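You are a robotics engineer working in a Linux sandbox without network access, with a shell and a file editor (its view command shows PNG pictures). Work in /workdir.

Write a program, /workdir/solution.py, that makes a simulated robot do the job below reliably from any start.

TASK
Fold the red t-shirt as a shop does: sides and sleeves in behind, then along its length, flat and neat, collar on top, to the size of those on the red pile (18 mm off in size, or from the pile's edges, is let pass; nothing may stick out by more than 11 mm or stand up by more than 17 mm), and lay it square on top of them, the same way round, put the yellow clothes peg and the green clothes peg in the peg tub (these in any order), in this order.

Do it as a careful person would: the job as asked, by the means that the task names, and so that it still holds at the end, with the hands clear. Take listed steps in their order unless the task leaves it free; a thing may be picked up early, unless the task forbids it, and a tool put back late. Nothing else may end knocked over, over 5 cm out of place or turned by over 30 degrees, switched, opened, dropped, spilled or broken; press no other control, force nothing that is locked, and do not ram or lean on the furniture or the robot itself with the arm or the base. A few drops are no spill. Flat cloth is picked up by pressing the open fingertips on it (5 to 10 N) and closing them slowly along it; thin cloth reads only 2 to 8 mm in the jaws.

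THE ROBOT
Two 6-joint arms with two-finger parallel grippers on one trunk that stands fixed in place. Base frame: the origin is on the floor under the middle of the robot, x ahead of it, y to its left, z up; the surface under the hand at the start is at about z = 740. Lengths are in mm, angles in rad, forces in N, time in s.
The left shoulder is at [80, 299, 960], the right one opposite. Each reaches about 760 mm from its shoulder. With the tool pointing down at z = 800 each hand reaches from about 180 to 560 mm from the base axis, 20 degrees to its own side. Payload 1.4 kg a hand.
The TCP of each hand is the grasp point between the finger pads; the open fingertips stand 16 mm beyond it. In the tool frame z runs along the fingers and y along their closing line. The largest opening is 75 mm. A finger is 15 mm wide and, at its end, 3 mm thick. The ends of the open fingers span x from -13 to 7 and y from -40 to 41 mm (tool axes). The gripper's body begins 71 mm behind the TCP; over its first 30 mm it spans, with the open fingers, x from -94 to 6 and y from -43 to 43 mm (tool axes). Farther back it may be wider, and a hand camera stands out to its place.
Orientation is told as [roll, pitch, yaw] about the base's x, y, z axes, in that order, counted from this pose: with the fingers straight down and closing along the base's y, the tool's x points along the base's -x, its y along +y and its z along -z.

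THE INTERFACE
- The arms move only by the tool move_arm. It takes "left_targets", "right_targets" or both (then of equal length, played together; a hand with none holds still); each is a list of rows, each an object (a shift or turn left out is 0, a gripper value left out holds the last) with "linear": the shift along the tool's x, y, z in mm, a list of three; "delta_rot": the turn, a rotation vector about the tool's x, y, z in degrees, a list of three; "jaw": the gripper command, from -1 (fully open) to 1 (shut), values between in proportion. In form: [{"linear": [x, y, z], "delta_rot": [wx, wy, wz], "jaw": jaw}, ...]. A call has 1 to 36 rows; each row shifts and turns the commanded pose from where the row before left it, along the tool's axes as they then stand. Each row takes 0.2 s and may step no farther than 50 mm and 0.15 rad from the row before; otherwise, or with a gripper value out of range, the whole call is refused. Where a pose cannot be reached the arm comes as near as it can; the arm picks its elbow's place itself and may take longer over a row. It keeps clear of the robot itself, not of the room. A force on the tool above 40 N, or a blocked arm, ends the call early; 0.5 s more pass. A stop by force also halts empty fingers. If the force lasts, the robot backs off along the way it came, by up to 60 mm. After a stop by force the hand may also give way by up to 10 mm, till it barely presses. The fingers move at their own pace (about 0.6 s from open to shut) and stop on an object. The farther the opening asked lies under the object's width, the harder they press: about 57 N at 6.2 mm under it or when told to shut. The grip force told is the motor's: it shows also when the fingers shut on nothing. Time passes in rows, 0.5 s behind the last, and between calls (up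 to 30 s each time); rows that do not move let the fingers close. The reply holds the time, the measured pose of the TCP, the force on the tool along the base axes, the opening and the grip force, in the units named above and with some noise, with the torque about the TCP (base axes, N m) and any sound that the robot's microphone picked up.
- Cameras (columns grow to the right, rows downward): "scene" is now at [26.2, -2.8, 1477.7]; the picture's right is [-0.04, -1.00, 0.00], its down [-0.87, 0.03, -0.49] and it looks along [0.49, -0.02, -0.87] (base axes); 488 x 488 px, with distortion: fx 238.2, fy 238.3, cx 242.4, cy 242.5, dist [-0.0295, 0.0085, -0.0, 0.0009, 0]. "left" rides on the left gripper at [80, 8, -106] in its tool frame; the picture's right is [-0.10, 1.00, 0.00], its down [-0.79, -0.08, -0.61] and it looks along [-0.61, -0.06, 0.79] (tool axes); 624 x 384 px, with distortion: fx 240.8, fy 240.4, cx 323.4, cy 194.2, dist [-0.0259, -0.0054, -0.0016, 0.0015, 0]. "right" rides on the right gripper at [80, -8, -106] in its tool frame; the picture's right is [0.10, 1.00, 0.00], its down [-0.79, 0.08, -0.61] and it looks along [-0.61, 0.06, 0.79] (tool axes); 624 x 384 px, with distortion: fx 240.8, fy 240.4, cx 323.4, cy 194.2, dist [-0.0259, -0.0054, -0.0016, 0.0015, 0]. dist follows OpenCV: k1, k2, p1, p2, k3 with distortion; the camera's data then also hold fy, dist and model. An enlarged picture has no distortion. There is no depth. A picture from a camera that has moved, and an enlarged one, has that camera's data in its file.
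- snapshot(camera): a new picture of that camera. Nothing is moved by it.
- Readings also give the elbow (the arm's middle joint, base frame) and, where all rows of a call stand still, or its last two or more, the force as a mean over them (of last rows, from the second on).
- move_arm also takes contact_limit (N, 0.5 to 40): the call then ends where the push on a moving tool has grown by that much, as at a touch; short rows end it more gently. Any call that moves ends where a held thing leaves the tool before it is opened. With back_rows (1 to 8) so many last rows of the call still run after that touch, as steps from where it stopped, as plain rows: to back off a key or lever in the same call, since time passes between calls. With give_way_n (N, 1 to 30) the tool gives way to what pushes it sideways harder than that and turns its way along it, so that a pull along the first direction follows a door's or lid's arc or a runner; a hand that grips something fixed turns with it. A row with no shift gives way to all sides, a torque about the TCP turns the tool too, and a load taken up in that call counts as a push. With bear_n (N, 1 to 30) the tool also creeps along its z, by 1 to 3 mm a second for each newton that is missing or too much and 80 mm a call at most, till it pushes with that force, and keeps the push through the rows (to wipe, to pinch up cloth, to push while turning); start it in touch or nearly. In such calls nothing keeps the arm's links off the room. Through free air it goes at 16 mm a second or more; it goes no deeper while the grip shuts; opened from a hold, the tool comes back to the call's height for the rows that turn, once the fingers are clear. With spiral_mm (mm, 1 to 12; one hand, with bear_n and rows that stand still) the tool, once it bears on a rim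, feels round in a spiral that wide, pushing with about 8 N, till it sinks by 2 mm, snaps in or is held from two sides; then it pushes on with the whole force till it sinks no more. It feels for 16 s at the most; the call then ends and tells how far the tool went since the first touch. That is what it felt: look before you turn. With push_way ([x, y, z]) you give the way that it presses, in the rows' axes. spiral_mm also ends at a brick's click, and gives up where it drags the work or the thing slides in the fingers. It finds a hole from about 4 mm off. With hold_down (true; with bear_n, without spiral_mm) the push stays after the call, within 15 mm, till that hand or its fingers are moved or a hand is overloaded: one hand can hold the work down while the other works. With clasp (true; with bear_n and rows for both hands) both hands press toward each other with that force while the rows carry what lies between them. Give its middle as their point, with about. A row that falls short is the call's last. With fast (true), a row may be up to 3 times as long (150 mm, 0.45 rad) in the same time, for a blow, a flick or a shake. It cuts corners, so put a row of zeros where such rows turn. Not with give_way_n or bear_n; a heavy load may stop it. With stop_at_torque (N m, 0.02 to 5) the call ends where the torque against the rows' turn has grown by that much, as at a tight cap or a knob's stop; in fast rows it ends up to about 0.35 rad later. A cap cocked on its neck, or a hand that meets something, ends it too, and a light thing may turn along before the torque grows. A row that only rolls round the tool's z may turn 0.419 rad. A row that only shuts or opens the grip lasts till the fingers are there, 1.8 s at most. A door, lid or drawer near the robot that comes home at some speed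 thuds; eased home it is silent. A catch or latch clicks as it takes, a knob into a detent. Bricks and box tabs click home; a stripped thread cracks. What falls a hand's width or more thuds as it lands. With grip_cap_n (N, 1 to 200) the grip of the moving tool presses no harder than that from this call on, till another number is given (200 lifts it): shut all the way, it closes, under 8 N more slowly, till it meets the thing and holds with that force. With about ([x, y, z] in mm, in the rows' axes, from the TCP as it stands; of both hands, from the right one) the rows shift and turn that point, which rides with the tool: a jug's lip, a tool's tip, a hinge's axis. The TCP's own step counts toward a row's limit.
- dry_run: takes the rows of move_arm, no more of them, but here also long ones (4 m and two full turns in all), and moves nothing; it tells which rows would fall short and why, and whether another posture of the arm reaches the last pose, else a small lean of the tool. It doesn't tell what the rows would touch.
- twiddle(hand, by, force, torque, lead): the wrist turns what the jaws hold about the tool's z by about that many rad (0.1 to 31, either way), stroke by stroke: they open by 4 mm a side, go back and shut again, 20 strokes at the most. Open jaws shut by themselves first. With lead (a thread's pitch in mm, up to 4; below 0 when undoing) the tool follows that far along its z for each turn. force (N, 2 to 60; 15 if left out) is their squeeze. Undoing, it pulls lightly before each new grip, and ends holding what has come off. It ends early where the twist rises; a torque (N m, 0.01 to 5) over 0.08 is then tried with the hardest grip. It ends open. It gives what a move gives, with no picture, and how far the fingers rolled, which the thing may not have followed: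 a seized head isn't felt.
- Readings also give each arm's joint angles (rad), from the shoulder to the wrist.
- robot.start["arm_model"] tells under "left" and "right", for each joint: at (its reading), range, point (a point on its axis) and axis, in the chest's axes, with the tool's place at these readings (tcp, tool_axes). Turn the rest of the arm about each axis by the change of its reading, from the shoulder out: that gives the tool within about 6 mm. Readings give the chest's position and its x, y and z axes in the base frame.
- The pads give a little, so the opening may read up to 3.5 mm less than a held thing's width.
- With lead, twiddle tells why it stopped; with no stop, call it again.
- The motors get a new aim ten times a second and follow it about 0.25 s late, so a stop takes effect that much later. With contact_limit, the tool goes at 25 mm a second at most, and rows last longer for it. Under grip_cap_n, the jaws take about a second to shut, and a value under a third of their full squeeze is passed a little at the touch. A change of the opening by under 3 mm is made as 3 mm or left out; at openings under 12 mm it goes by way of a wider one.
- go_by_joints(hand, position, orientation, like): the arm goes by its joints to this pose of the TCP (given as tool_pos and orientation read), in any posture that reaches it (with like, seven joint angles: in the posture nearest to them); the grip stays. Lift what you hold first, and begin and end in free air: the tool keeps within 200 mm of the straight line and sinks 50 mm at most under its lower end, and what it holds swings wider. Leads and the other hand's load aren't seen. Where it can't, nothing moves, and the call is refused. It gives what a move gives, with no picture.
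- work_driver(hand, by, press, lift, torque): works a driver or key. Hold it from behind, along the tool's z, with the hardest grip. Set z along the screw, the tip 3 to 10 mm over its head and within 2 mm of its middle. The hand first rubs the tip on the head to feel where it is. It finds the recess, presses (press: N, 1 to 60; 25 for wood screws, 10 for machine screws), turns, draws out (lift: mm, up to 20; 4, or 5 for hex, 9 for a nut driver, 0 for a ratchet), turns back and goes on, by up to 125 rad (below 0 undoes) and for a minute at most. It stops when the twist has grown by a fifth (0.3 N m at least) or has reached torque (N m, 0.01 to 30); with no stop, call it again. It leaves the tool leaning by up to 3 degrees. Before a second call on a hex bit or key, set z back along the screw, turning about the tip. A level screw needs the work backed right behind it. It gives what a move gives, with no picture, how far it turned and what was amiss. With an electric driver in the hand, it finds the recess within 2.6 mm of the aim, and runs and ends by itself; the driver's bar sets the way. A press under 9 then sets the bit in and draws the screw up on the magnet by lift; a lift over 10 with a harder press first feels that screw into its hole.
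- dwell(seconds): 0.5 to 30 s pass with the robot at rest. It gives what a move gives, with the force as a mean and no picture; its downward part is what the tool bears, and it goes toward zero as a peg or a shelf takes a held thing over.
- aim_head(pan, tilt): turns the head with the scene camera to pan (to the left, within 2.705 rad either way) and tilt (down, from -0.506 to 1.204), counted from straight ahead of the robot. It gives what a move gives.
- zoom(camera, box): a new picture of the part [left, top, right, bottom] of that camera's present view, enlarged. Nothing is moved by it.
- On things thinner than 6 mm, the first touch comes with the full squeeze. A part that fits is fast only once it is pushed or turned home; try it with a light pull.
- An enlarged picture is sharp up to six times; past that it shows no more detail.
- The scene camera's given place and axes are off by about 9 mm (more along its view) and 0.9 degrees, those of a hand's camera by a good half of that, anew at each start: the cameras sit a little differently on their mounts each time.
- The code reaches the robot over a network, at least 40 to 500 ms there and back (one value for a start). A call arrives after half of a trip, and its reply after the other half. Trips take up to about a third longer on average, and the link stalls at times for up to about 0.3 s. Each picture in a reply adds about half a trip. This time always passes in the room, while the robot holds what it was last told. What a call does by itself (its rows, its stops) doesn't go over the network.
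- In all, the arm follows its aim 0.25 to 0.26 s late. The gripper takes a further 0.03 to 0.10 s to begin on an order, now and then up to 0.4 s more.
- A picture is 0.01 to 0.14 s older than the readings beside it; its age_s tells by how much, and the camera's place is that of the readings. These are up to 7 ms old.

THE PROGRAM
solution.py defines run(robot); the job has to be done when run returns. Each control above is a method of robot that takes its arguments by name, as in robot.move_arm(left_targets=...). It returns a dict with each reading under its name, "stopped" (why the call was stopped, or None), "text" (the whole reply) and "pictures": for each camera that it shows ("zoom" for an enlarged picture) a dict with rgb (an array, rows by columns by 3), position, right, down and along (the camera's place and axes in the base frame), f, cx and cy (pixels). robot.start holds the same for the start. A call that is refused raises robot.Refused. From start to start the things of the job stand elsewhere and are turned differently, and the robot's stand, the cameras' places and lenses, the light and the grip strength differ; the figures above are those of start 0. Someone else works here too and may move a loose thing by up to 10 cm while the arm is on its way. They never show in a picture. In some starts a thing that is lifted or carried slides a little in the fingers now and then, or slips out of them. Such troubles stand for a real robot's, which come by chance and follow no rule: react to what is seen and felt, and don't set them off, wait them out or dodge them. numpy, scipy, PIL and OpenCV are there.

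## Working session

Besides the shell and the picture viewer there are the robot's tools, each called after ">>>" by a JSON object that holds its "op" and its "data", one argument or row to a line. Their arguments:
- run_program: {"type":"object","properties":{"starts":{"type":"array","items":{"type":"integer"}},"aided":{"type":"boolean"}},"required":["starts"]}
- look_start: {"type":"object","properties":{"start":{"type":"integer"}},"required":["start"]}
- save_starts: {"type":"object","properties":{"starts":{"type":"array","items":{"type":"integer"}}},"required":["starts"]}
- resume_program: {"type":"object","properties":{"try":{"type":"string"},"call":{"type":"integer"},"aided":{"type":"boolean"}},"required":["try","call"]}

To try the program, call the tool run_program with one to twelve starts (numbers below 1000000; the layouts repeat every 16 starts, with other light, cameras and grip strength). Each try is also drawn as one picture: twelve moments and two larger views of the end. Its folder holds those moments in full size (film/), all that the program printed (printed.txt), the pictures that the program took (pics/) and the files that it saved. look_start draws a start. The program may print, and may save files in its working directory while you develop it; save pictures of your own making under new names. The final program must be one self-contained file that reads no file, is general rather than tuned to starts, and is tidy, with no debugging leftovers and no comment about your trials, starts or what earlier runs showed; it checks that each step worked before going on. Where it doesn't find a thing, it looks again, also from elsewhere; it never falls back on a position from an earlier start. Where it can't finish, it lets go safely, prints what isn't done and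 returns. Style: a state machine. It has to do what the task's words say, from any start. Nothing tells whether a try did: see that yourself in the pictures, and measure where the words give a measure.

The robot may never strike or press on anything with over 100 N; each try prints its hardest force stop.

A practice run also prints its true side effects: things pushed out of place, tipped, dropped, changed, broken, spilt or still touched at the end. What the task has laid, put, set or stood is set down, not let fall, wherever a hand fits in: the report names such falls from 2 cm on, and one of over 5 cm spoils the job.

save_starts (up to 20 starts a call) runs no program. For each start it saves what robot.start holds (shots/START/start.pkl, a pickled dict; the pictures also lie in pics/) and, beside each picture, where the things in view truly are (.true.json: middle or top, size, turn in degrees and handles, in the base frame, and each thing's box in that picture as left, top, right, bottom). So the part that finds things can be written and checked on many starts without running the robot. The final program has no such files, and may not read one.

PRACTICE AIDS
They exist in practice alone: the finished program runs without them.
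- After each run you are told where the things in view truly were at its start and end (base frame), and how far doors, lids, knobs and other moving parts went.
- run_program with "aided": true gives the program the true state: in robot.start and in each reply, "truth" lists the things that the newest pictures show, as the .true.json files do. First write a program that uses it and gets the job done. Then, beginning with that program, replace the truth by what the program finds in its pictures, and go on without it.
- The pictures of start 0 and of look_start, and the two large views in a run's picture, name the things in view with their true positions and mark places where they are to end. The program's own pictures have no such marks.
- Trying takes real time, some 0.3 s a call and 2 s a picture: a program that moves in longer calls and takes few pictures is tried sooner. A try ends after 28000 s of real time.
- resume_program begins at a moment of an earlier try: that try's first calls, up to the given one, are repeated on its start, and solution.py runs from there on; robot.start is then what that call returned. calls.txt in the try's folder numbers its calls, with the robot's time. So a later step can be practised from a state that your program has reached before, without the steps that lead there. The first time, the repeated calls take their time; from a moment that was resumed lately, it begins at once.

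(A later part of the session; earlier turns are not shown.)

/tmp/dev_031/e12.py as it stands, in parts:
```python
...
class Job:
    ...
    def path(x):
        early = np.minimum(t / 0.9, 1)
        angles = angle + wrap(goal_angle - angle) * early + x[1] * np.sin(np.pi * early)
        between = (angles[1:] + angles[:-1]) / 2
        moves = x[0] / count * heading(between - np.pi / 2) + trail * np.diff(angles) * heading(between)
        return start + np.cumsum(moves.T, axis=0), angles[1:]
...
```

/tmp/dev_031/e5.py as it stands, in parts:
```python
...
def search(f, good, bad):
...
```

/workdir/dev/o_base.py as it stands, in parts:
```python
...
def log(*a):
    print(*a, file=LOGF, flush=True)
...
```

View /tmp/strips.png

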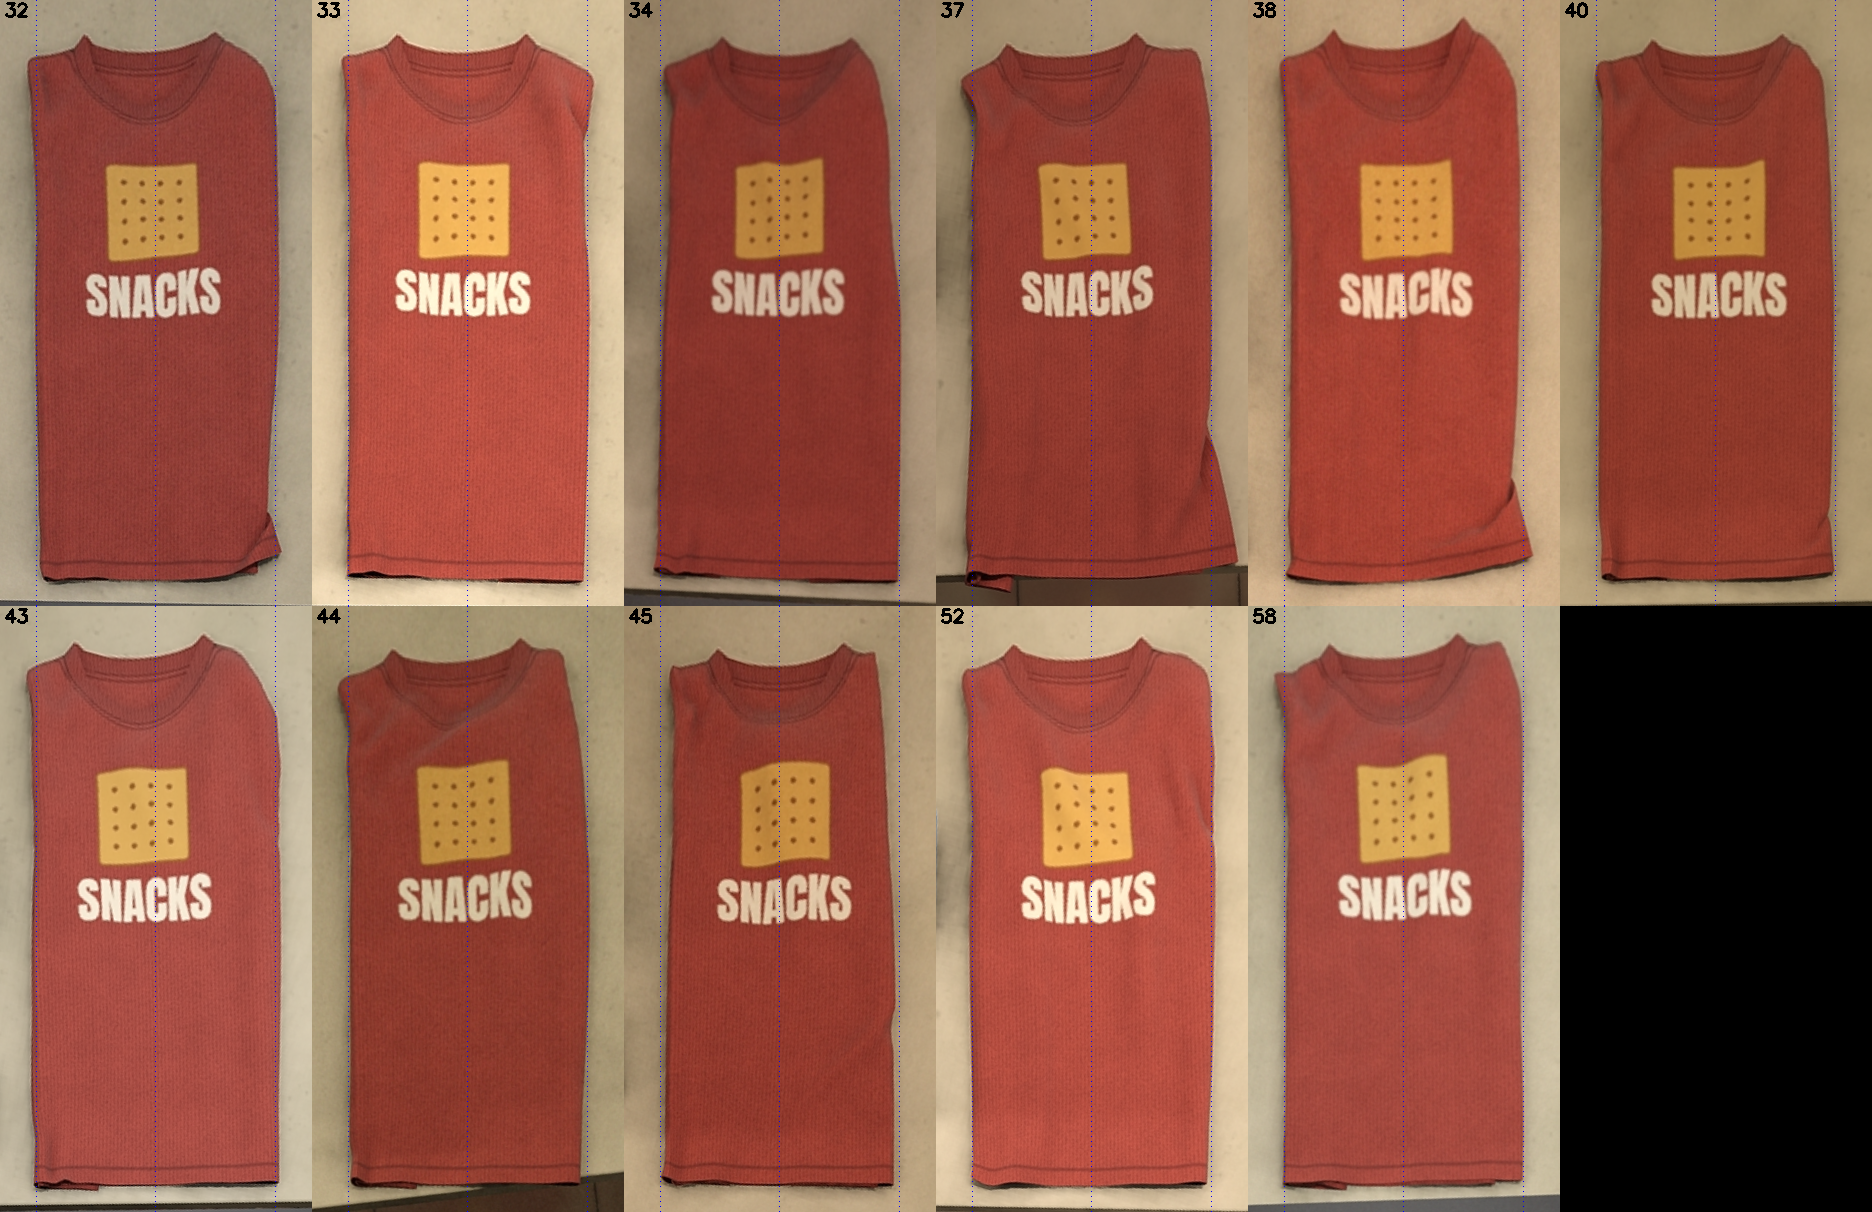

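```bash
cd /workdir; grep -h "^TRUTH" runs/033_start49/log.txt | cut -c1-1500; echo; grep -h "^packet\|^seen.*load" runs/033_*/log.txt | cut -c1-220; echo; grep -h -A400 "===== put_pegs" runs/03[12]_*/log.txt | grep "^left at" | awk 'NR%2==0' | cut -c1-110 | head -50; cat dev/onpile.py dev/sumr.py dev/t_fake.py dev/fake.py
```

```text
TRUTH {'name': 'red t-shirt', 'centre': [345.0, -324.0, 794.0], 'corners': [[459.0, -426.0, 801.0], [472.0, -235.0, 791.0], [242.0, -229.0, 800.0], [244.0, -430.0, 798.0]], 'top_z': 815.0, 'own_corners': [[462.0, -279.0, 785.0], [454.0, -349.0, 795.0], [397.0, -286.0, 799.0], [379.0, -368.0, 799.0]], 'lies_open': 0.27, 'neck': [453.0, -315.0, 785.0]} {True: {'name': 'folded red t-shirt', 'centre': [355.0, -327.0, 771.0], 'size': [215.0, 244.0, 21.0], 'yaw': -88.0, 'tilt': 0, 'foot_top_z': [761.0, 781.0]}, False: {'name': 'folded red t-shirt', 'centre': [353.0, -340.0, 750.0], 'size': [215.0, 244.0, 21.0], 'yaw': -90.0, 'tilt': 0, 'foot_top_z': [738.0, 762.0]}}

seen v11_load scene [ 317.2 -320. ] 0.0 top_z 823.0 neck [101, -7, 783] own [[112, 54, 785], [94, -21, 789], [43, 29, 786], [41, -15, 817]]
packet [-128.8 -102.9] [125.8 111.2] [254.7 214. ] print [-34.3   2.9] -2.627126611520286
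seen v09_load scene [ 316.1 -320.2] 2.5 top_z 815.0 neck [97, 10, 785] own [[107, 45, 785], [98, -24, 795], [42, 40, 799], [22, -41, 799]]
packet [-123.  -111.6] [121. 111.] [244.  222.7] print [-35.1   5.2] 0.26984686142118586
seen v11_load scene None top_z 818.0 neck [103, 12, 784] own [[108, 51, 786], [110, -41, 791], [41, 34, 803], [31, -46, 804]]
seen v09_load scene [ 317.3 -323.1] 1.2 top_z 823.0 neck [88, 4, 783] own [[96, 32, 787], [73, -38, 791], [43, 12, 789], [25, -43, 815]]
packet [-131.8 -107.5] [114.2 109.6] [246.  217.1] print [-31.    2.8] -2.8309853602536466
seen v11_load scene [ 321.  -368.4] 7.1 top_z 821.0 neck [101, 10, 785] own [[110, 80, 794], [95, -50, 789], [62, 20, 787], [25, -21, 805]]
packet [-133.8 -116.3] [120.7 109.6] [254.5 225.9] print [-34.4  -4.2] 5.871903265859954
seen v09_load scene [ 306.  -321.5] 0.0 top_z 816.0 neck [99, 9, 786] own [[101, 31, 788], [93, -33, 791], [44, 26, 789], [24, -43, 804]]
packet [-127.8 -112.5] [121.5 108.7] [249.3 221.2] print [-38.8   7.4] -1.3356052601027277
seen v12_load scene [ 316.5 -322.2] -0.0 top_z 816.0 neck [101, 18, 793] own [[98, 22, 791], [91, -18, 803], [45, 18, 787], [25, -35, 806]]
packet [-124.8 -108.2] [123.8 112.6] [248.6 220.8] print [-33.4  12. ] 0.3653192442346077
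seen v10_load scene [ 319.9 -325.7] 4.5 top_z 814.0 neck [104, 22, 790] own [[107, 124, 749], [105, -44, 793], [37, 16, 791], [34, -3, 804]]
packet [-127.3 -117.4] [116.7 136.5] [244.  253.8] print [-36.2  11.8] 0.3073208110877724
seen v12_load scene [ 326.9 -322.2] -1.3 top_z 817.0 neck [109, -12, 798] own [[129, 64, 796], [105, -7, 792], [24, 84, 798], [24, -41, 804]]
packet [-128.   -96.4] [131.6 110.1] [259.6 206.5] print [-30.5   0.5] -2.648609100238447
seen v11_load scene [ 315.  -313.2] -0.0 top_z 818.0 neck [100, 19, 783] own [[94, 44, 790], [88, -19, 794], [48, 23, 791], [33, -5, 800]]
packet [-135.5 -108.2] [118.7 115. ] [254.2 223.3] print [-38.   11.9] -3.2771150053664013
seen v12_load scene [ 302.3 -360.5] 4.8 top_z 829.0 neck [112, -3, 792] own [[111, 21, 784], [97, -10, 789], [15, 35, 791], [12, -26, 812]]
packet [-118.7 -119.1] [131.2 116.8] [250. 236.] print [-51.5   8.8] 5.186835714958375

left at [465.5 278.4 748.5] err [-2.5  0.4 -1.5] w 17.1 tool z [  -1.     0.3 -100. ]
left at [427.2 277.8 745.9] err [-6.5  1.4 -4.2] w 18.4 tool z [  -1.4    0.3 -100. ]
left at [436.9 198.6 747.4] err [-3.1  0.3 -2.8] w 19.2 tool z [ -0.8  29.6 -95.5]
left at [403.5 195.7 748.3] err [-3.2  1.8 -1.8] w 16.9 tool z [  -0.6    0.5 -100. ]
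left at [495.  228.2 746.6] err [-0.5 -2.5 -3.5] w 19.0 tool z [  -0.8    0.3 -100. ]
left at [464.1 248.9 747.2] err [-1.8 -0.5 -3. ] w 18.7 tool z [  -0.7    0.2 -100. ]
left at [490.  287.6 747.7] err [-3.1  0.1 -2.4] w 16.8 tool z [  -1.2    0.  -100. ]
left at [455.4 287.  747.7] err [-3.   0.4 -2.4] w 19.3 tool z [  -0.9   -0.2 -100. ]
left at [506.5 130.4 744.9] err [-5.7  1.2 -5.1] w 19.2 tool z [  -1.6    0.9 -100. ]
left at [473.4 131.  745.7] err [-4.3  2.9 -4.4] w 18.9 tool z [  -1.1    0.6 -100. ]
left at [509.3 147.5 746.1] err [-1.   1.  -3.9] w 19.6 tool z [  -0.8    0.3 -100. ]
left at [474.7 145.9 746.9] err [-1.6  3.1 -3.1] w 17.4 tool z [  -0.9    0.5 -100. ]
left at [501.8  85.5 747.4] err [-3.1  1.4 -2.7] w 19.1 tool z [  -1.5    1.  -100. ]
left at [466.7  87.6 747.2] err [-2.   3.1 -2.9] w 17.6 tool z [  -1.1    0.9 -100. ]
left at [566.7  94.  746.4] err [-5.2  0.7 -3.5] w 19.4 tool z [   2.2   -0.9 -100. ]
left at [538.3  89.2 747.7] err [ 1.   0.4 -2.2] w 17.1 tool z [  5.   -2.6 -99.8]
left at [441.2 140.6 748.8] err [-4.7 -0.8 -1.3] w 16.3 tool z [ -1.1  10.2 -99.5]
left at [408.1 140.1 749.8] err [-3.1  0.3 -0.2] w 16.8 tool z [ -1.3  10.6 -99.4]
left at [442.9 202.  747.4] err [-1.6  2.1 -2.7] w 20.0 tool z [  -0.9    0.5 -100. ]
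left at [496.9 291.  747.6] err [-3.  -0.9 -2.4] w 18.9 tool z [ -1.5   9.8 -99.5]
left at [460.7 292.8 747.3] err [-5.2  3.1 -2.8] w 16.8 tool z [  -1.4    0.4 -100. ]
left at [433.6 303.7 749.1] err [-6.7 -2.8 -1.1] w 17.0 tool z [ -1.3 -10.2 -99.5]
left at [404.  306.4 764.9] err [-2.   0.9 14.7] w 20.6 tool z [  0.1  48.7 -87.4]
left at [465.4 278.1 745.4] err [-4.6  0.3 -0.7] w 17.1 tool z [  -1.5    0.7 -100. ]
left at [431.1 276.8 745.5] err [-4.9  1.9 -0.6] w 18.8 tool z [  -1.9    0.5 -100. ]
left at [434.7 196.1 748.1] err [-5.5  2.3  0.2] w 19.4 tool z [ -1.1  30.1 -95.4]
left at [404.1 194.3 745.1] err [-5.5  2.6 -1. ] w 16.6 tool z [  -1.2    0.7 -100. ]
left at [509.9 134.1 745.3] err [-4.   3.3 -0.7] w 19.8 tool z [  -1.2    0.7 -100. ]
left at [482.9 132.1 746.2] err [-2.6  2.8  0.2] w 18.6 tool z [  -0.8    0.5 -100. ]
left at [560.7  93.6 744.9] err [-8.2  0.9 -1.1] w 19.2 tool z [   0.    -0.1 -100. ]
left at [537.1  89.9 747.5] err [2.2 1.  1.5] w 17.2 tool z [  4.2  -1.5 -99.9]
left at [445.3 143.5 745.2] err [-4.3  1.5 -1.5] w 16.5 tool z [ -1.4  10.3 -99.5]
left at [412.9 143.8 746.5] err [-2.7  2.6 -0.8] w 16.8 tool z [ -1.3  20.3 -97.9]
left at [494.2 293.5 748.4] err [-5.  -0.8  1.1] w 19.2 tool z [ -1.   19.7 -98. ]
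left at [467.7 294.6 747.5] err [-2.7  4.1  1.4] w 16.8 tool z [  -0.8    0.4 -100. ]
left at [496.7 151.  745.3] err [-4.6  0.9 -1.4] w 19.4 tool z [ -1.4  10.2 -99.5]
left at [463.  150.4 744.7] err [-5.   1.3 -1.4] w 19.4 tool z [  -1.5    1.  -100. ]
left at [493.1 230.1 743.3] err [-3.2 -1.8 -2.8] w 19.1 tool z [  -1.4   -0.  -100. ]
left at [462.6 250.7 743.9] err [-3.9  0.  -2.2] w 18.8 tool z [  -0.8    0.1 -100. ]
left at [494.8 144.5 743. ] err [-4.4  1.  -3. ] w 16.5 tool z [  -1.2    0.8 -100. ]
left at [461.5 144.5 743.7] err [-2.2  3.3 -2.3] w 17.2 tool z [  -0.7    0.6 -100. ]
left at [503.4  84.9 748.7] err [-2.7 -0.2  2.6] w 18.7 tool z [  -0.1    0.3 -100. ]
left at [468.   86.5 746.5] err [-2.1  0.2  0.4] w 17.2 tool z [  -0.9    0.8 -100. ]
left at [455.1 156.4 744.8] err [-2.8  2.1 -1.2] w 16.3 tool z [  -1.2    0.9 -100. ]
left at [420.  154.6 747.4] err [-2.5  1.1  0.2] w 16.6 tool z [ -1.8  20.7 -97.8]
"""onpile.py RUN [GLOB] [z] -> top views in the pile's frame (as the program saw it)"""
import sys,re,glob,os; sys.path.insert(0,'/workdir/dev')
from tops import *
run=sys.argv[1]; name=sys.argv[2] if len(sys.argv)>2 else 'v*_load'; z=float(sys.argv[3]) if len(sys.argv)>3 else 793; ims=[]
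only=os.environ.get('ONLY','').split()
for d in sorted(glob.glob(f'/workdir/runs/{run}*'),key=lambda d:int(re.findall(r'\d+',d)[-1])):
    fs=sorted(glob.glob(f'{d}/{name}.pkl')); st=f'{d}/state_check_shirt.pkl'
    if only and d.split('start')[-1] not in only: continue
    if not fs or not os.path.exists(st): continue
    p=pickle.load(open(st,'rb'))['job']['pile'][1]; F=Frame(p['origin'],p['angle']); s=float(os.environ.get('S',0.75))
    im=view(fs[0]).plan(F,np.arange(170,-170,-s),np.arange(160,-160,-s),z).copy()
    for g,c in ((0,(0,0,255)),(18,(0,160,0))):
        cv2.rectangle(im,(int((160-107.5-g)/s),int((170-122-g)/s)),(int((160+107.5+g)/s),int((170+122+g)/s)),c,1)
    cv2.putText(im,d.split('start')[-1],(4,16),0,0.6,(0,0,0),2); ims.append(im)
grid(ims,min(int(os.environ.get('C',4)),len(ims)))
"""sumr.py RUN: one line a start"""
import sys,glob,re,os
for d in sorted(glob.glob(f'/workdir/runs/{sys.argv[1]}*'),key=lambda d:int(re.findall(r'\d+',d)[-1])):
    if not os.path.exists(d+'/log.txt'): continue
    L=open(d+'/log.txt').read(); g=lambda p:re.findall(p,L)
    print(d.split('start')[-1],*g(r'VARIANT (.*)'),'| hem',*g(r'closed left \[.*?\] (\S+)')[:-2],'| strip',*[' '.join(x) for x in g(r'strip widths \[(.*?)\] length (\d+)')],'z',*g(r'_strip scene.*top_z (\d+)'),'| grips',*g(r'grip widths \[(.*)\]'),'| top',*g(r'_load scene.*top_z (\d+)'),*[a[0]+b for a,b in g(r'TOP (\w+) (\d+)')],'|',*[x[:40] for x in g(r'TROUBLE (.*)')])
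import sys; sys.path.insert(0,'/workdir/dev')
from fake import *
from layouts import PILE
import clear, clear2
PILE.update({3:(403,-647,1),10:(340,-651,16)})
RAD=np.array([45,45,47,43,22,14,13,15.]); BP=np.array([55.6,17,17,1,1,13.6,184,876,70,62,0,470])
os.makedirs('/tmp/f',exist_ok=True); os.chdir('/tmp/f'); open('log.txt','w')
m=load(); del sys.modules['sol']
class F(Fake):
    def move_arm(s,**k):
        n=max(len(k.get(h+'_targets',[])) for h in s.A); G=[]
        for i in range(n):
            r=Fake.move_arm(s,**{a:v[i:i+1] for a,v in k.items() if a.endswith('targets')}); s.r['time_s']-=0.5
            q={h:np.array(r[h+'_joint angles'])[m.JOINTS] for h in s.A}
            G.append(min([clear.gap(s.A,q['left'],q['right'],RAD,True)]+[(lambda g:(g[0]+8,h+' '+g[1],g[2]))(clear2.bodygap(s.A[h],q[h],BP,True)) for h in s.A])+(i,))
            B=s.A['left'].bulk(q['left']); fr=(B[:,1]+B[:,3]-W['fridge'])[B[:,0]+B[:,3]>270].max(initial=-99)
            if fr>-20: G.append((-fr,'fridge','',i))
        s.r['time_s']+=0.5
        for h in s.A:
            if s.r[h+'_width']<=3: s.r[h+'_width']=18 if W.get('peg') else 6.5
        g=min(G); fr=sys._getframe(1); names=[]
        while fr:
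            if fr.f_code.co_filename.endswith('solution.py') and fr.f_code.co_name not in ('g','send','run','follow'): names.append(f'{fr.f_code.co_name}:{fr.f_lineno}')
            fr=fr.f_back
        if g[0]<LIM: print('   gap',round(g[0]),*g[1:],n,*names)
        return dict(s.r)
LIM=float(os.environ.get('LIM',9)); W={}
fr=lambda t:m.Frame(t['centre'],np.radians(t['yaw']))
slide0,grip0=m.slide,m.Body.grip
def slide(body,a,b,*k): slide0(body,a,b,*k); W['pile']=b
def grip(body,sides,opening,**k):
    if k.get('grip_cap_n')==m.PEG_GRIP:
        p=body.arms['left'].goal()[0]; W['peg']=min(m.PEGS,key=lambda c:np.linalg.norm(W[c].origin-p[:2]))
    elif W.get('peg'):
        p,R=body.arms['left'].goal(); W[W.pop('peg')]=m.Frame(p,m.facing(R)[0])
    return grip0(body,sides,opening,**k)
m.slide,m.Body.grip=slide,grip; m.save_view=lambda *a:0
for s in map(int,sys.argv[1:]):
    st=pickle.load(open(f'/workdir/shots/{s}/start.pkl','rb'))
    T={}
    for f in glob.glob(f'/workdir/shots/{s}/pics/*.true.json'):
        for t in json.load(open(f))['things']: T[t['name']]=t
    p=PILE.get(s,(420,-660,0)); T['red t-shirt'].setdefault('top_z',0); T['folded red t-shirt']=dict(name='folded red t-shirt',centre=[p[0],p[1],771],yaw=p[2]-90)
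    st['truth']=list(T.values())+[dict(name='folded red t-shirt',centre=[p[0],p[1],750],yaw=p[2]-90)]; t=T['red t-shirt']; hem=np.array(t['own_corners'])[:2,:2].mean(0)
    W.clear(); W.update(pile=m.Frame(p,np.radians(p[2])),fridge=T['peg tub']['centre'][1]+260,**{c:fr(T[c+' clothes peg']) for c in m.PEGS})
    m.find_flat_shirt=lambda v: m.Frame(hem,m.bearing(np.array(t['neck'][:2])-hem))
    m.Eyes.fit_arms=lambda self,shots,shirt:(shirt,0); m.Eyes.fit_scene=lambda *a:0; m.Eyes.fit_mount=lambda *a:0
    m.survey_poses=lambda *a:[]
    m.fit_pattern=lambda v,o,g,*a:(g,1)
    m.find_pile=lambda *a:W['pile']; m.find_tub=lambda v:fr(T['peg tub']); m.find_peg=lambda v,c:W[c]
    m.find_print=lambda *a:W['pile'].place(m.Frame((-35,0),0))
    def outline(view,z,pile=None):
        job=m.JOB[0]
        if z>760: return m.rim(W['pile'],m.PILE)
        P=m.Outline([m.SHIRT]).points; P[:,1]=np.clip(P[:,1],-105,105)
        return job.lane.world(P+[0,3])
    m.cloth_outline=outline
    try: print(s); m.run(F(m,st))
    except Exception as e:
        import traceback; print(s,traceback.format_exc()[-500:])
"""kinematic stand-in to catch coding errors before a real run"""
import sys,pickle,numpy as np,importlib.util,os,json,glob
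def load(path='/workdir/solution.py'):
    sp=importlib.util.spec_from_file_location('sol',path); m=importlib.util.module_from_spec(sp); sys.modules['sol']=m; sp.loader.exec_module(m); return m
class Fake:
    class Refused(Exception): pass
    def __init__(s,m,st):
        s.m=m; s.start=st; s.A={h:m.Arm(h,st) for h in m.SIDES}; s.cmd={h:s.A[h].command for h in s.A}; s.r={k:v for k,v in st.items() if k not in('arm_model','truth')}; s.r.update(text='',stopped=None,time_s=0.); s.trace=[]
    def move_arm(s,**k):
        n=0
        for h in s.A:
            rows=k.get(h+'_targets',[]); n=max(n,len(rows)); assert len(rows)<=36
            for row in rows:
                p,R=s.cmd[h]; d=np.array(row.get('linear',[0,0,0.])); w=np.radians(row.get('delta_rot',[0,0,0.]))
                assert np.linalg.norm(d)<=50 and np.linalg.norm(w)<=0.15
                s.cmd[h]=p,R=p+R@d,R@s.m.turn(w)
                q=s.A[h].unchain(p+R@s.m.TIP,R[None])[0]
                s.r[h+'_joint angles']=list(np.r_[q[:2],0,q[2:]])
                if 'jaw' in row: s.r[h+'_width']=max(3,(1-row['jaw'])*37.5)
        s.r['time_s']+=0.2*n+0.5
        return dict(s.r)
    def dry_run(s,**k): return dict(text='every row is in reach',stopped=None)
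    def __getattr__(s,name):
        def f(**k):
            r=dict(s.r); P=dict(s.start['pictures']); P['zoom']=P['scene']; r['pictures']=P; return r
        return f
```

```bash
cd /workdir; cat > dev/piles.py <<'E'
"""piles.py RUN: the two slabs at each sighting: top place; lower relative to top"""
import sys,re,glob,os,numpy as np
for d in sorted(glob.glob(f'/workdir/runs/{sys.argv[1]}*'),key=lambda d:(d[-15:-8],int(re.findall(r'\d+',d)[-1]))):
    if not os.path.exists(d+'/log.txt'): continue
    out=[];first=None
    for l in open(d+'/log.txt'):
        if l.startswith('===== return'): out.append('||')
        mm=re.search(r'^seen v\d+_pile.*(\[\(\[.*\)\])',l)
        if not mm: continue
        P=eval(mm.group(1))
        if len(P)<2: continue
        (a,ya),(b,yb)=P; a=np.array(a); b=np.array(b)
        if first is None: first=(a,b,ya,yb)
        last=(a,b,ya,yb); s=f'({b[0]-a[0]:.0f},{b[1]-a[1]:.0f},{yb-ya:.0f})'
        if not out or out[-1]!=s: out.append(s)
    if first: print(d[-11:],first[0],' '.join(out),' end off top %.0f low %.0f turn %.0f %.0f'%(np.linalg.norm(last[0]-first[0]),np.linalg.norm(last[1]-first[1]),last[2]-first[2],last[3]-first[3]))
E
python3 dev/piles.py 031; python3 dev/piles.py 032;  python3 dev/piles.py 033
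```

```text
/031_start0 [ 363. -525.] (-3,-9,-2) (3,-9,-3) (2,-9,-3) || (-3,-13,-3)  end off top 21 low 17 turn 1 0
/031_start1 [ 358. -585.] (2,-5,-3) (-1,-21,-2) || (2,-19,-3)  end off top 21 low 9 turn 0 0
/031_start2 [ 455. -680.] (-2,-9,-3) (3,-13,-3) || (-2,-15,-3)  end off top 17 low 11 turn 1 1
/031_start3 [ 403. -647.] (-2,-8,-2) (1,-7,-3) || (-2,-8,-3)  end off top 21 low 21 turn 1 0
/031_start4 [ 370. -723.] (-3,-10,-3)  end off top 0 low 0 turn 0 0
/031_start5 [ 457. -684.] (-5,-5,-3) (7,-20,-2) (10,-17,-3) || (1,-22,-2)  end off top 13 low 17 turn 3 4
/031_start6 [ 436. -666.] (-2,-8,-2) (2,-12,-2) || (-2,-14,-3)  end off top 18 low 12 turn 0 -1
/031_start7 [ 347. -588.] (-4,-13,-3) (-3,-9,-3) (-2,-8,-3) || (-3,-16,-3)  end off top 34 low 32 turn 3 3
/031_start8 [ 361. -420.] (-2,-7,-3) (3,-5,-3) || (-1,-8,-2)  end off top 21 low 20 turn 0 1
/031_start9 [ 362. -474.] (3,-1,-3) (-1,-7,-2) || (2,-3,-2)  end off top 19 low 17 turn -2 -1
031_start12 [ 593. -609.] (-4,-13,-2) (-2,-9,-2) || (-2,-9,-3) (-3,-9,-3) || (-3,-9,-3)  end off top 21 low 25 turn 12 11
031_start15 [ 383. -491.] (1,-6,-3) (1,-13,-3) || (1,-12,-2)  end off top 18 low 13 turn -1 0
032_start32 [ 363. -525.] (-3,-9,-2) (2,-17,-3) (4,-15,-3) || (-2,-20,-3)  end off top 12 low 8 turn 0 -1
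032_start33 [ 358. -585.] (2,-5,-3) (-1,-11,-2) || (1,-9,-2)  end off top 13 low 9 turn -1 0
032_start34 [ 455. -680.] (-2,-9,-3) (3,-7,-2) || (-2,-12,-3)  end off top 13 low 10 turn 0 0
032_start37 [ 457. -684.] (-5,-5,-3) (0,-9,-2) (1,-8,-2) || (-4,-10,-3)  end off top 15 low 11 turn 3 3
032_start38 [ 436. -666.] (-2,-8,-2) (1,-8,-3) || (-2,-9,-3)  end off top 13 low 12 turn 0 -1
032_start40 [ 361. -420.] (-2,-7,-3) (0,-7,-3) || (-2,-9,-2)  end off top 6 low 4 turn -1 0
032_start43 [ 483. -656.] (3,-3,-3) (-2,-8,-2) || (3,-4,-3)  end off top 7 low 6 turn 0 0
032_start44 [ 593. -609.] (-4,-13,-2) (-2,-9,-3) || (-2,-12,-3)  end off top 27 low 28 turn 9 8
032_start45 [ 397. -600.] (-4,-14,-2) (1,-12,-2) || (-2,-21,-2)  end off top 22 low 18 turn 2 2
032_start46 [ 362. -510.] (3,-4,-3)  end off top 0 low 0 turn 0 0
032_start52 [ 370. -723.] (-3,-10,-3) (-3,-37,-3) || (-5,-38,-2)  end off top 13 low 16 turn -1 0
032_start58 [ 340. -651.] (3,-1,-3) (-2,-8,-2) || (2,-3,-2)  end off top 18 low 16 turn -1 0
033_start48 [ 363. -525.] (-3,-9,-2) (3,-17,-2) (4,-16,-2)  end off top 218 low 211 turn 6 6
033_start49 [ 358. -585.] (2,-5,-3) (-2,-13,-3)  end off top 257 low 249 turn -3 -3
033_start50 [ 455. -680.] (-2,-9,-3) (3,-7,-3)  end off top 372 low 373 turn 5 5
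033_start51 [ 403. -647.] (-2,-8,-2) (1,-11,-3)  end off top 329 low 326 turn 3 2
033_start53 [ 457. -684.] (-5,-5,-3) (-2,-8,-3)  end off top 345 low 342 turn 22 22
033_start54 [ 436. -666.] (-2,-8,-2) (3,-22,-2)  end off top 352 low 337 turn 1 1
033_start55 [ 347. -588.] (-4,-13,-3) (-2,-14,-2)  end off top 250 low 249 turn 11 12
033_start56 [ 361. -420.] (-2,-7,-3) (2,-7,-3)  end off top 87 low 87 turn 3 3
033_start57 [ 362. -474.] (3,-1,-3)  end off top 0 low 0 turn 0 0
033_start60 [ 593. -609.] (-4,-13,-2) (1,-12,-3)  end off top 374 low 371 turn 12 11
033_start62 [ 362. -510.] (3,-4,-3) (0,-14,-2) (0,-15,-2)  end off top 186 low 175 turn -3 -2
033_start68 [ 370. -723.] (-3,-10,-3) (-3,-11,-2) (-2,-9,-2)  end off top 358 low 359 turn 3 4
```

```bash
cd /workdir; ls runs/033_start49/film | head -30; cat runs/033_start49/printed.txt; python3 -c "
from PIL import Image
im=Image.open('runs/033_start49/film.png'); print(im.size)"; ls start0/pics; cat shots/1/pics/*scene*.true.json | head -c 1500
```

```text
00_0s.png
01_18s.png
02_31s.png
03_50s.png
04_68s.png
05_83s.png
06_105s.png
07_120s.png
08_144s.png
09_178s.png
10_198s.png
11_230s.png
t 229.6 undone ['green', 'yellow', 'pile']
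(1280, 1000)
000_left.json
000_left.png
000_right.json
000_right.png
000_scene.json
000_scene.png
{"time_s": 0.0, "things": [{"name": "red t-shirt", "centre": [448.0, -185.0, 742.0], "corners": [[578.0, -458.0, 742.0], [571.0, 91.0, 742.0], [186.0, -6.0, 742.0], [191.0, -371.0, 743.0]], "top_z": 748.0, "own_corners": [[186.0, -6.0, 742.0], [191.0, -371.0, 743.0], [578.0, -458.0, 742.0], [571.0, 91.0, 742.0]], "lies_open": 1.0, "neck": [672.0, -182.0, 742.0], "box": [163, 158, 306, 274]}, {"name": "yellow clothes peg", "centre": [345.0, 145.0, 748.0], "size": [80.0, 23.0, 16.0], "yaw": -109.0, "tilt": 0, "foot_top_z": [740.0, 756.0], "box": [154, 251, 177, 258]}, {"name": "tub", "top": [435.0, 190.0, 744.0], "size": [123.0, 88.0], "yaw": -90.0}, {"name": "green clothes peg", "centre": [238.0, 128.0, 748.0], "size": [80.0, 23.0, 16.0], "yaw": 124.0, "tilt": 0, "foot_top_z": [740.0, 756.0], "box": [171, 266, 188, 287]}, {"name": "peg tub", "centre": [435.0, 190.0, 760.0], "size": [135.0, 100.0, 40.0], "yaw": -90.0, "tilt": 0, "foot_top_z": [740.0, 780.0], "box": [126, 219, 168, 253]}]}
```

View /workdir/runs/033_start49/film.png

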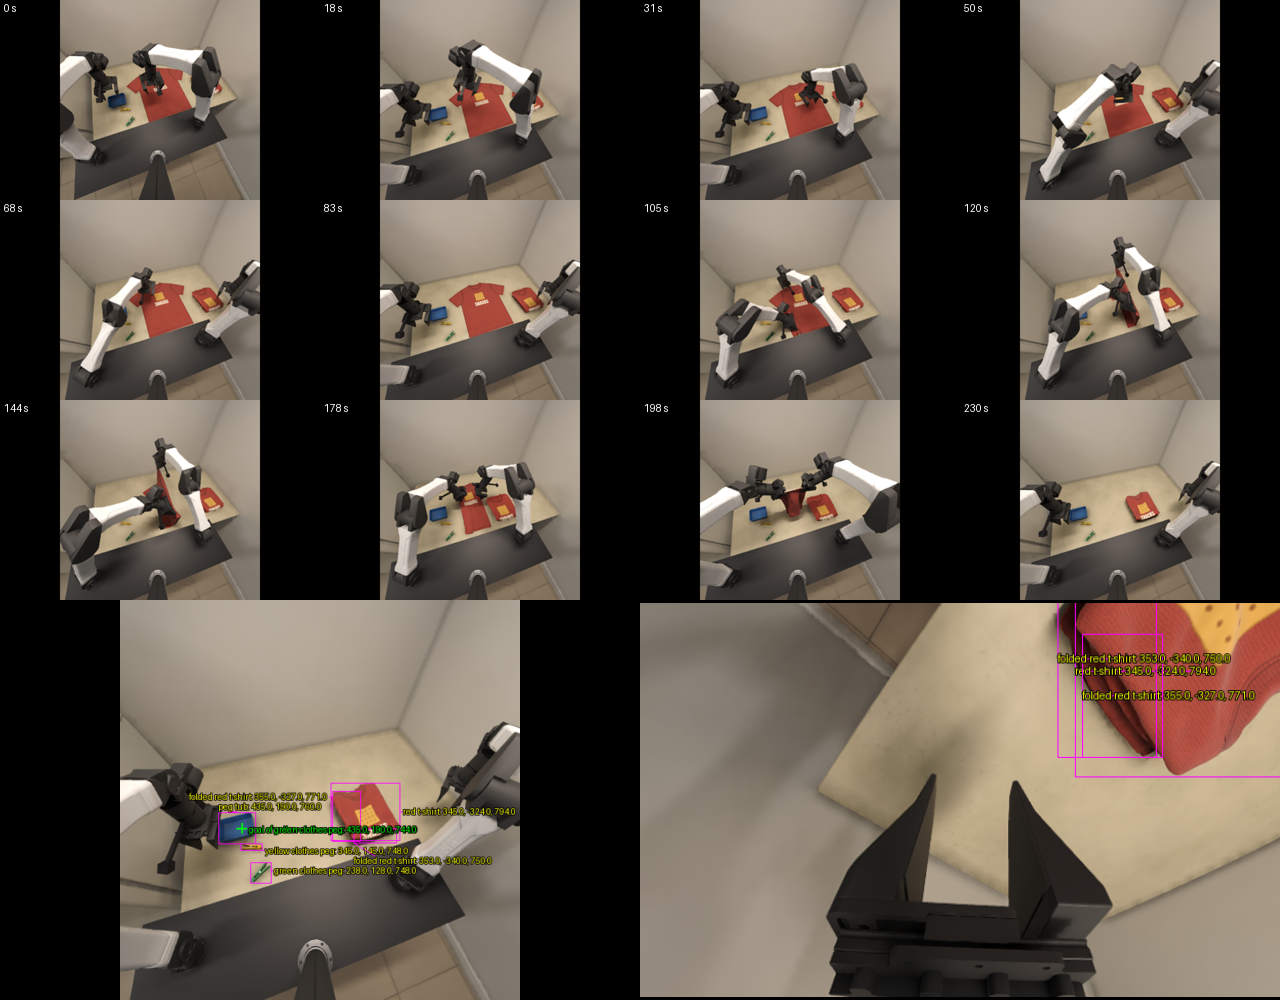

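```bash
cd /workdir; for d in runs/032_start*; do echo == $d; sed -n '/===== return_pile/,/===== put_pegs/p' $d/log.txt | grep -v "^  #\|=====\|^FINAL\|^TOP" | cut -c1-200; done
```

```text
== runs/032_start32
home off [ -7.8 208.6] 5.422016652044269
pressed [-7.9  1.7  0.2] [-0.1  0.6 10.4]
drag miss [-3.6  1.3] 3.4 [-0.4  4.4  6.4]
drag end [-3.6  1.3] [-0.4  4.4  6.4]
seen v12_pile scene [ 357.9 -534.2] -6.4 ERR [ 0.1 -4.4] -3.5 [([370.0, -515.0], -91.0), ([368.0, -535.0], -94.0)]
home off [7.7 5.7] -3.682584135118526
== runs/032_start33
home off [ 25.3 243.2] -1.9132632902161593
pressed [-7.3  0.3  2.1] [ 0.9  0.1 12.4]
drag miss [-6.2 -2.8] 3.4 [ 1.3  3.6 10.4]
drag end [-6.2 -2.8] [ 1.3  3.6 10.4]
seen v11_pile scene [ 363.2 -577.2] 2.7 ERR [-1.1 -2.6] -1.9 [([367.0, -576.0], -86.0), ([368.0, -585.0], -88.0)]
home off [9.7 5.9] -2.906111686517424
== runs/032_start34
home off [-98.7 352.4] 6.298028942993476
pressed [-6.3  2.2  1.1] [ 0.3  1.  11.6]
drag miss [ 1.6 -4.7] 3.4 [-3.7  5.2  7.8]
drag end [ 1.6 -4.7] [-3.7  5.2  7.8]
seen v12_pile scene [ 448.9 -680. ] -3.0 ERR [-0.2 -0.8] -1.5 [([459.0, -668.0], -90.0), ([457.0, -680.0], -93.0)]
home off [ 4.3 10.1] -1.1333785086361665
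== runs/032_start37
home off [-223.   260.9] 23.56165403582219
pressed [-6.5  2.8  1.1] [ 0.3  0.9 10.7]
drag miss [-0.7  2. ] 3.4 [-0.5  2.6  7.6]
drag end [-0.7  2. ] [-0.5  2.6  7.6]
seen v13_pile scene [ 479.6 -678.3] -14.3 ERR [ 3.1 -1.4] 2.9 [([464.0, -671.0], -107.0), ([460.0, -681.0], -110.0)]
home off [ 5.1 12.3] 6.512627069727257
== runs/032_start38
home off [-79.  339.2] 2.285291462121024
pressed [-7.9  2.3  1.8] [-1.4 -0.2 11.4]
drag miss [ 1.9 -5.5] 3.4 [ 2.1  0.8 10.2]
drag miss [ 2.6 -4.1] 4.1 [-2.3  5.1  9.7]
drag end [ 2.6 -4.1] [-2.3  5.1  9.7]
seen v10_pile scene [ 433.3 -656.8] 1.3 ERR [-2.4 -0.2] 0.1 [([439.0, -653.0], -89.0), ([437.0, -662.0], -92.0)]
home off [ 4.3 12.3] 0.23988130587104103
== runs/032_start40
home off [-4.8 85.3] 1.655480752955827
pressed [-8.3  2.6  0.7] [-0.2  0.3  9.6]
drag miss [-3.7  2.8] 3.4 [0.4 3.5 9.1]
drag end [-3.7  2.8] [0.4 3.5 9.1]
seen v11_pile scene [ 362.4 -414.8] 0.6 ERR [-0.1  1.9] -0.5 [([365.0, -416.0], -89.0), ([363.0, -425.0], -91.0)]
home off [4.6 4.2] -1.05854033373699
== runs/032_start43
home off [-101.1  333.5] -5.128321284858837
pressed [-8.3  2.9  1.3] [-0.9  1.5 11. ]
drag miss [-1.  1.] 3.4 [-1.4  1.5  9. ]
drag end [-1.  1.] [-1.4  1.5  9. ]
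seen v12_pile scene [ 499.9 -654.8] 3.0 ERR [ 1.8 -8.9] -4.7 [([487.0, -650.0], -83.0), ([490.0, -654.0], -86.0)]
home off [ 6.1 -1.9] -4.95779859503951
== runs/032_start44
home off [-293.3  205.7] 11.486210938869538
pressed [-8.1  2.5  0.7] [-1.2 -0.9 11.8]
drag miss [-3.8  0.3] 3.4 [-2.7  2.3  7.4]
drag end [-3.8  0.3] [-2.7  2.3  7.4]
seen v13_pile scene [ 614.  -583.2] -5.3 ERR [ 10.4 -12.3] -3.8 [([588.0, -582.0], -93.0), ([586.0, -594.0], -96.0)]
home off [ 1.4 15.6] 5.146019574581217
== runs/032_start45
home off [-85.6 268.5] 11.560300081465439
pressed [-9.4  2.8  2.6] [-0.4  0.5 11.7]
drag miss [-8.1  3.5] 3.4 [0.9 2.8 7.1]
drag end [-8.1  3.5] [0.9 2.8 7.1]
seen v12_pile scene [ 400.7 -600.3] -11.8 ERR [  2.3 -16.4] -3.7 [([408.0, -581.0], -98.0), ([406.0, -602.0], -100.0)]
home off [11.3  3.1] -1.716097623612661
== runs/032_start46
== runs/032_start52
home off [-12.9 355.8] 2.707989859241271
pressed [-4.6  3.6  0.3] [-1.1 -0.4 10.8]
drag miss [ 1.2 -3.7] 3.4 [0.4 3.7 7.6]
drag end [ 1.2 -3.7] [0.4 3.7 7.6]
seen v11_pile scene [ 349.2 -722.7] -8.9 ERR [ 0.4 -7.9] -4.3 [([368.0, -710.0], -93.0), ([363.0, -748.0], -95.0)]
home off [3.9 6.5] -5.422113252025833
== runs/032_start58
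home off [ 80.3 297.5] -13.172542375487376
pressed [-8.5  1.9  1.1] [-2.5  0.3  8.6]
drag miss [-13.    4.4] 3.4 [-2.3  7.1  7.8]
drag end [-13.    4.4] [-2.3  7.1  7.8]
seen v10_pile scene [ 380.6 -638.5] 17.2 ERR [-2.5 -4.9] 0.6 [([355.0, -641.0], -75.0), ([357.0, -644.0], -77.0)]
home off [16.9  2. ] -0.5150101603689942
```

```bash
cd /workdir; for d in runs/033_start*; do echo == $d; sed -n '/===== fetch_pile/,/===== take_middle/p' $d/log.txt | grep -v "^  #\|=====\|^FINAL\|^TOP\|pile share" | cut -c1-170; done | head -150
```

```text
== runs/033_start48
seen v08_pile scene [ 346.6 -540.4] -3.1 ERR [-0.5 -0.3] 0.3 [([363.0, -525.0], -91.0), ([360.0, -534.0], -93.0)]
pile off [ -15.4 -220.6] -5.930670065740911
pressed [-4.2  3.4 -2.3] [-0.8  1.5  5.7]
drag miss [-0.7  3. ] 3.8 [-2.  -3.4  6.9]
drag end [-0.7  3. ] [-2.  -3.4  6.9]
seen v09_pile scene [ 350.  -332.8] 1.5 ERR [-0.5  0.3] -0.1 [([358.0, -318.0], -86.0), ([361.0, -335.0], -88.0)]
pile off [ -1.6 -13.4] -1.3251209387888145
pressed [-4.2  0.5 -3. ] [-0.4  0.1  6.6]
drag miss [-1.1  1.3] 3.8 [-0.8 -2.8  7.7]
drag end [-1.1  1.3] [-0.8 -2.8  7.7]
seen v10_pile scene [ 351.6 -321.3] 2.6 ERR [-0.4  0.8] -0.1 [([359.0, -307.0], -85.0), ([363.0, -323.0], -87.0)]
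pile off [ 0.5 -2. ] -0.23766236413382008
== runs/033_start49
seen v07_pile scene [ 356.9 -582.8] 5.7 ERR [-0.5 -1. ] -0.1 [([358.0, -585.0], -85.0), ([360.0, -590.0], -88.0)]
pile off [ -13.1 -266.3] 2.306355851941925
pressed [-4.8  3.7 -1.4] [-0.6  2.1  9.3]
drag miss [-0.5  3.2] 3.8 [-1.5 -3.7  8.3]
drag end [-0.5  3.2] [-1.5 -3.7  8.3]
seen v08_pile scene [ 351.4 -324. ] 2.3 ERR [0.8 0.8] -0.6 [([355.0, -328.0], -88.0), ([353.0, -341.0], -91.0)]
pile off [-3.1 -7.6] -1.1681880838956424
== runs/033_start50
seen v09_pile scene [ 450.6 -693.8] -0.8 ERR [ 0.3 -2.5] 0.2 [([455.0, -680.0], -90.0), ([453.0, -689.0], -93.0)]
pile off [  71.8 -373.5] -4.363524540673507
pressed [-6.8  6.  -2. ] [ 0.5 -0.6  9.7]
drag miss [-2.9  4.6] 3.8 [-0.1 -3.   6.7]
drag miss [-3.1  3.9] 4.3 [ 2.1 -3.2  8.5]
drag end [-3.1  3.9] [ 2.1 -3.2  8.5]
seen v10_pile scene [ 351.1 -332.4] 3.7 ERR [0.5 0.1] -0.3 [([349.0, -323.0], -85.0), ([352.0, -330.0], -88.0)]
pile off [-4.8 -6.5] 0.05528480258666428
== runs/033_start51
seen v07_pile scene [ 416.  -647.2] 1.7 ERR [-0.1 -0.6] 0.3 [([403.0, -647.0], -89.0), ([401.0, -655.0], -91.0)]
pile off [  44.5 -336.1] -1.5034141459361094
pressed [-4.4  2.4  0.3] [ 0.9 -0.5  9.2]
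drag miss [-0.   4.1] 3.8 [ 1.  -3.9  7.8]
drag end [-0.   4.1] [ 1.  -3.9  7.8]
seen v08_pile scene [ 348.5 -323.7] 4.0 ERR [-0.3  0.4] -0.4 [([338.0, -324.0], -86.0), ([339.0, -335.0], -89.0)]
pile off [-4.8 -9.3] 0.7957958712406062
== runs/033_start53
seen v09_pile scene [ 466.5 -691.2] -20.9 ERR [0.7 0. ] -0.2 [([457.0, -684.0], -110.0), ([452.0, -689.0], -113.0)]
pile off [  96.8 -342.7] -23.727706183198766
pressed [-5.7  2.2  0.4] [-2.8  3.6 10.7]
drag miss [-7.1  2.5] 3.8 [ 1.  -3.7  9. ]
drag end [-7.1  2.5] [ 1.  -3.7  9. ]
seen v10_pile scene [ 355.4 -363.4] 1.3 ERR [-0.1  0.4] -0.1 [([343.0, -358.0], -88.0), ([341.0, -366.0], -91.0)]
pile off [ 2.2 -9.7] -1.611675552213536
== runs/033_start54
seen v07_pile scene [ 428.3 -671.5] 1.2 ERR [-2.2 -1.7] 0.1 [([436.0, -666.0], -89.0), ([434.0, -674.0], -91.0)]
pile off [  58.6 -357. ] -1.7531216384837756
pressed [-4.7  2.8 -4.6] [ 1.3  0.6 10.7]
drag miss [-0.7  1. ] 3.8 [ 0.5 -3.3  7. ]
drag end [-0.7  1. ] [ 0.5 -3.3  7. ]
seen v08_pile scene [ 345. -328.] 1.3 ERR [-2.1 -0. ] -0.7 [([353.0, -324.0], -88.0), ([356.0, -346.0], -90.0)]
pile off [-6.9 -9.6] -1.6136043296168383
== runs/033_start55
seen v10_pile scene [ 353.7 -585.4] -10.9 ERR [ 0.6 -1.2] 0.1 [([347.0, -588.0], -102.0), ([343.0, -601.0], -105.0)]
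pile off [ -10.6 -258.4] -13.79719457320504
pressed [-2.6  1.7 -1.2] [-0.7  2.  10.1]
drag miss [-0.1  2.5] 3.8 [ 0.2 -3.6  7.7]
drag end [-0.1  2.5] [ 0.2 -3.6  7.7]
seen v11_pile scene [ 349.8 -334.5] -0.4 ERR [-0.1 -0.3] -0.4 [([348.0, -338.0], -91.0), ([346.0, -352.0], -93.0)]
pile off [-1.9 -7.6] -3.230108219888739
== runs/033_start56
seen v08_pile scene [ 357.1 -422.6] 1.6 ERR [-0.5 -0.4] -0.2 [([361.0, -420.0], -88.0), ([359.0, -427.0], -91.0)]
pile off [ -5.7 -95. ] -2.128908858958513
pressed [-3.5  2.4 -0.8] [-1.   1.1  6.8]
drag miss [-1.6  0.9] 3.8 [-0.8 -3.   7.5]
drag end [-1.6  0.9] [-0.8 -3.   7.5]
seen v09_pile scene [ 356.9 -334.9] 4.2 ERR [0.1 0.2] -0.6 [([360.0, -333.0], -85.0), ([362.0, -340.0], -88.0)]
pile off [-0.2 -7.5] 0.4388897546490713
== runs/033_start57
== runs/033_start60
seen v10_pile scene [ 614.2 -595.8] -10.1 ERR [ 0.2 -1.1] 0.1 [([593.0, -609.0], -102.0), ([589.0, -622.0], -104.0)]
pile off [ 236.5 -296.2] -13.009404633966392
pressed [-6.7  4.3 -0.6] [-0.8  0.7  9.8]
drag miss [-0.3  3. ] 3.8 [ 3.  -1.6  5.8]
drag end [-0.3  3. ] [ 3.  -1.6  5.8]
seen v11_pile scene [ 357.5 -322. ] 1.3 ERR [-0.2  0.6] -0.5 [([345.0, -329.0], -90.0), ([346.0, -341.0], -93.0)]
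pile off [-6.2 -9.8] -1.5484018602789424
== runs/033_start62
seen v08_pile scene [ 356.4 -510.2] 5.8 ERR [-0.1 -0.8] -0.4 [([362.0, -510.0], -84.0), ([365.0, -514.0], -87.0)]
pile off [  -4.1 -187.9] 2.9179583152013286
pressed [-1.8  5.5 -2.3] [-1.   0.5  5.3]
drag miss [1.7 4.3] 3.8 [ 0.5 -3.3  7.2]
drag end [1.7 4.3] [ 0.5 -3.3  7.2]
seen v09_pile scene [ 347.4 -334.8] 3.2 ERR [-0.5  0.6] -0.0 [([354.0, -336.0], -87.0), ([354.0, -350.0], -89.0)]
pile off [ -4.4 -12.2] 0.3039239156220228
pressed [-3.   2.5 -1.7] [-1.2  0.2  5.9]
drag miss [-2.2  1.1] 3.8 [-2.9 -2.   5.6]
drag end [-2.2  1.1] [-2.9 -2.   5.6]
seen v10_pile scene [ 353.6 -323. ] 3.3 ERR [-0.2  0.3] 0.1 [([360.0, -324.0], -87.0), ([360.0, -339.0], -89.0)]
pile off [ 2.5 -0.8] 0.4123260297122699
== runs/033_start68
seen v08_pile scene None  [([370.0, -723.0], -92.0), ([367.0, -733.0], -95.0)]
seen v09_pile hand [ 344.7 -733.8] -3.5 ERR [-10.1  -5.3] -0.2 [([370.0, -723.0], -92.0), ([367.0, -733.0], -95.0)]
pile off [ -27.  -361.2] -6.3638618156587805
pressed [-2.7  4.9 -4.2] [-0.7  1.7  7.8]
drag miss [1.7 3.2] 3.8 [-0.1 -3.9  7.9]
drag end [1.7 3.2] [-0.1 -3.9  7.9]
seen v10_pile scene [ 354.5 -378.9] -3.3 ERR [-0.3  1.1] 0.0 [([362.0, -374.0], -92.0), ([359.0, -385.0], -94.0)]
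pile off [ 0.6 -7.1] -6.1358941726605565
pressed [-2.7  1.6 -2.3] [-0.1  1.1  6.2]
drag miss [-0.3 -1.8] 3.8 [ 1.2 -2.7  8.5]
drag end [-0.3 -1.8] [ 1.2 -2.7  8.5]
seen v11_pile scene [ 353.7 -369.7] -0.4 ERR [-0.3  1.3] -0.2 [([361.0, -365.0], -89.0), ([359.0, -374.0], -91.0)]
pile off [0.2 2.1] -3.2879828563534415
```

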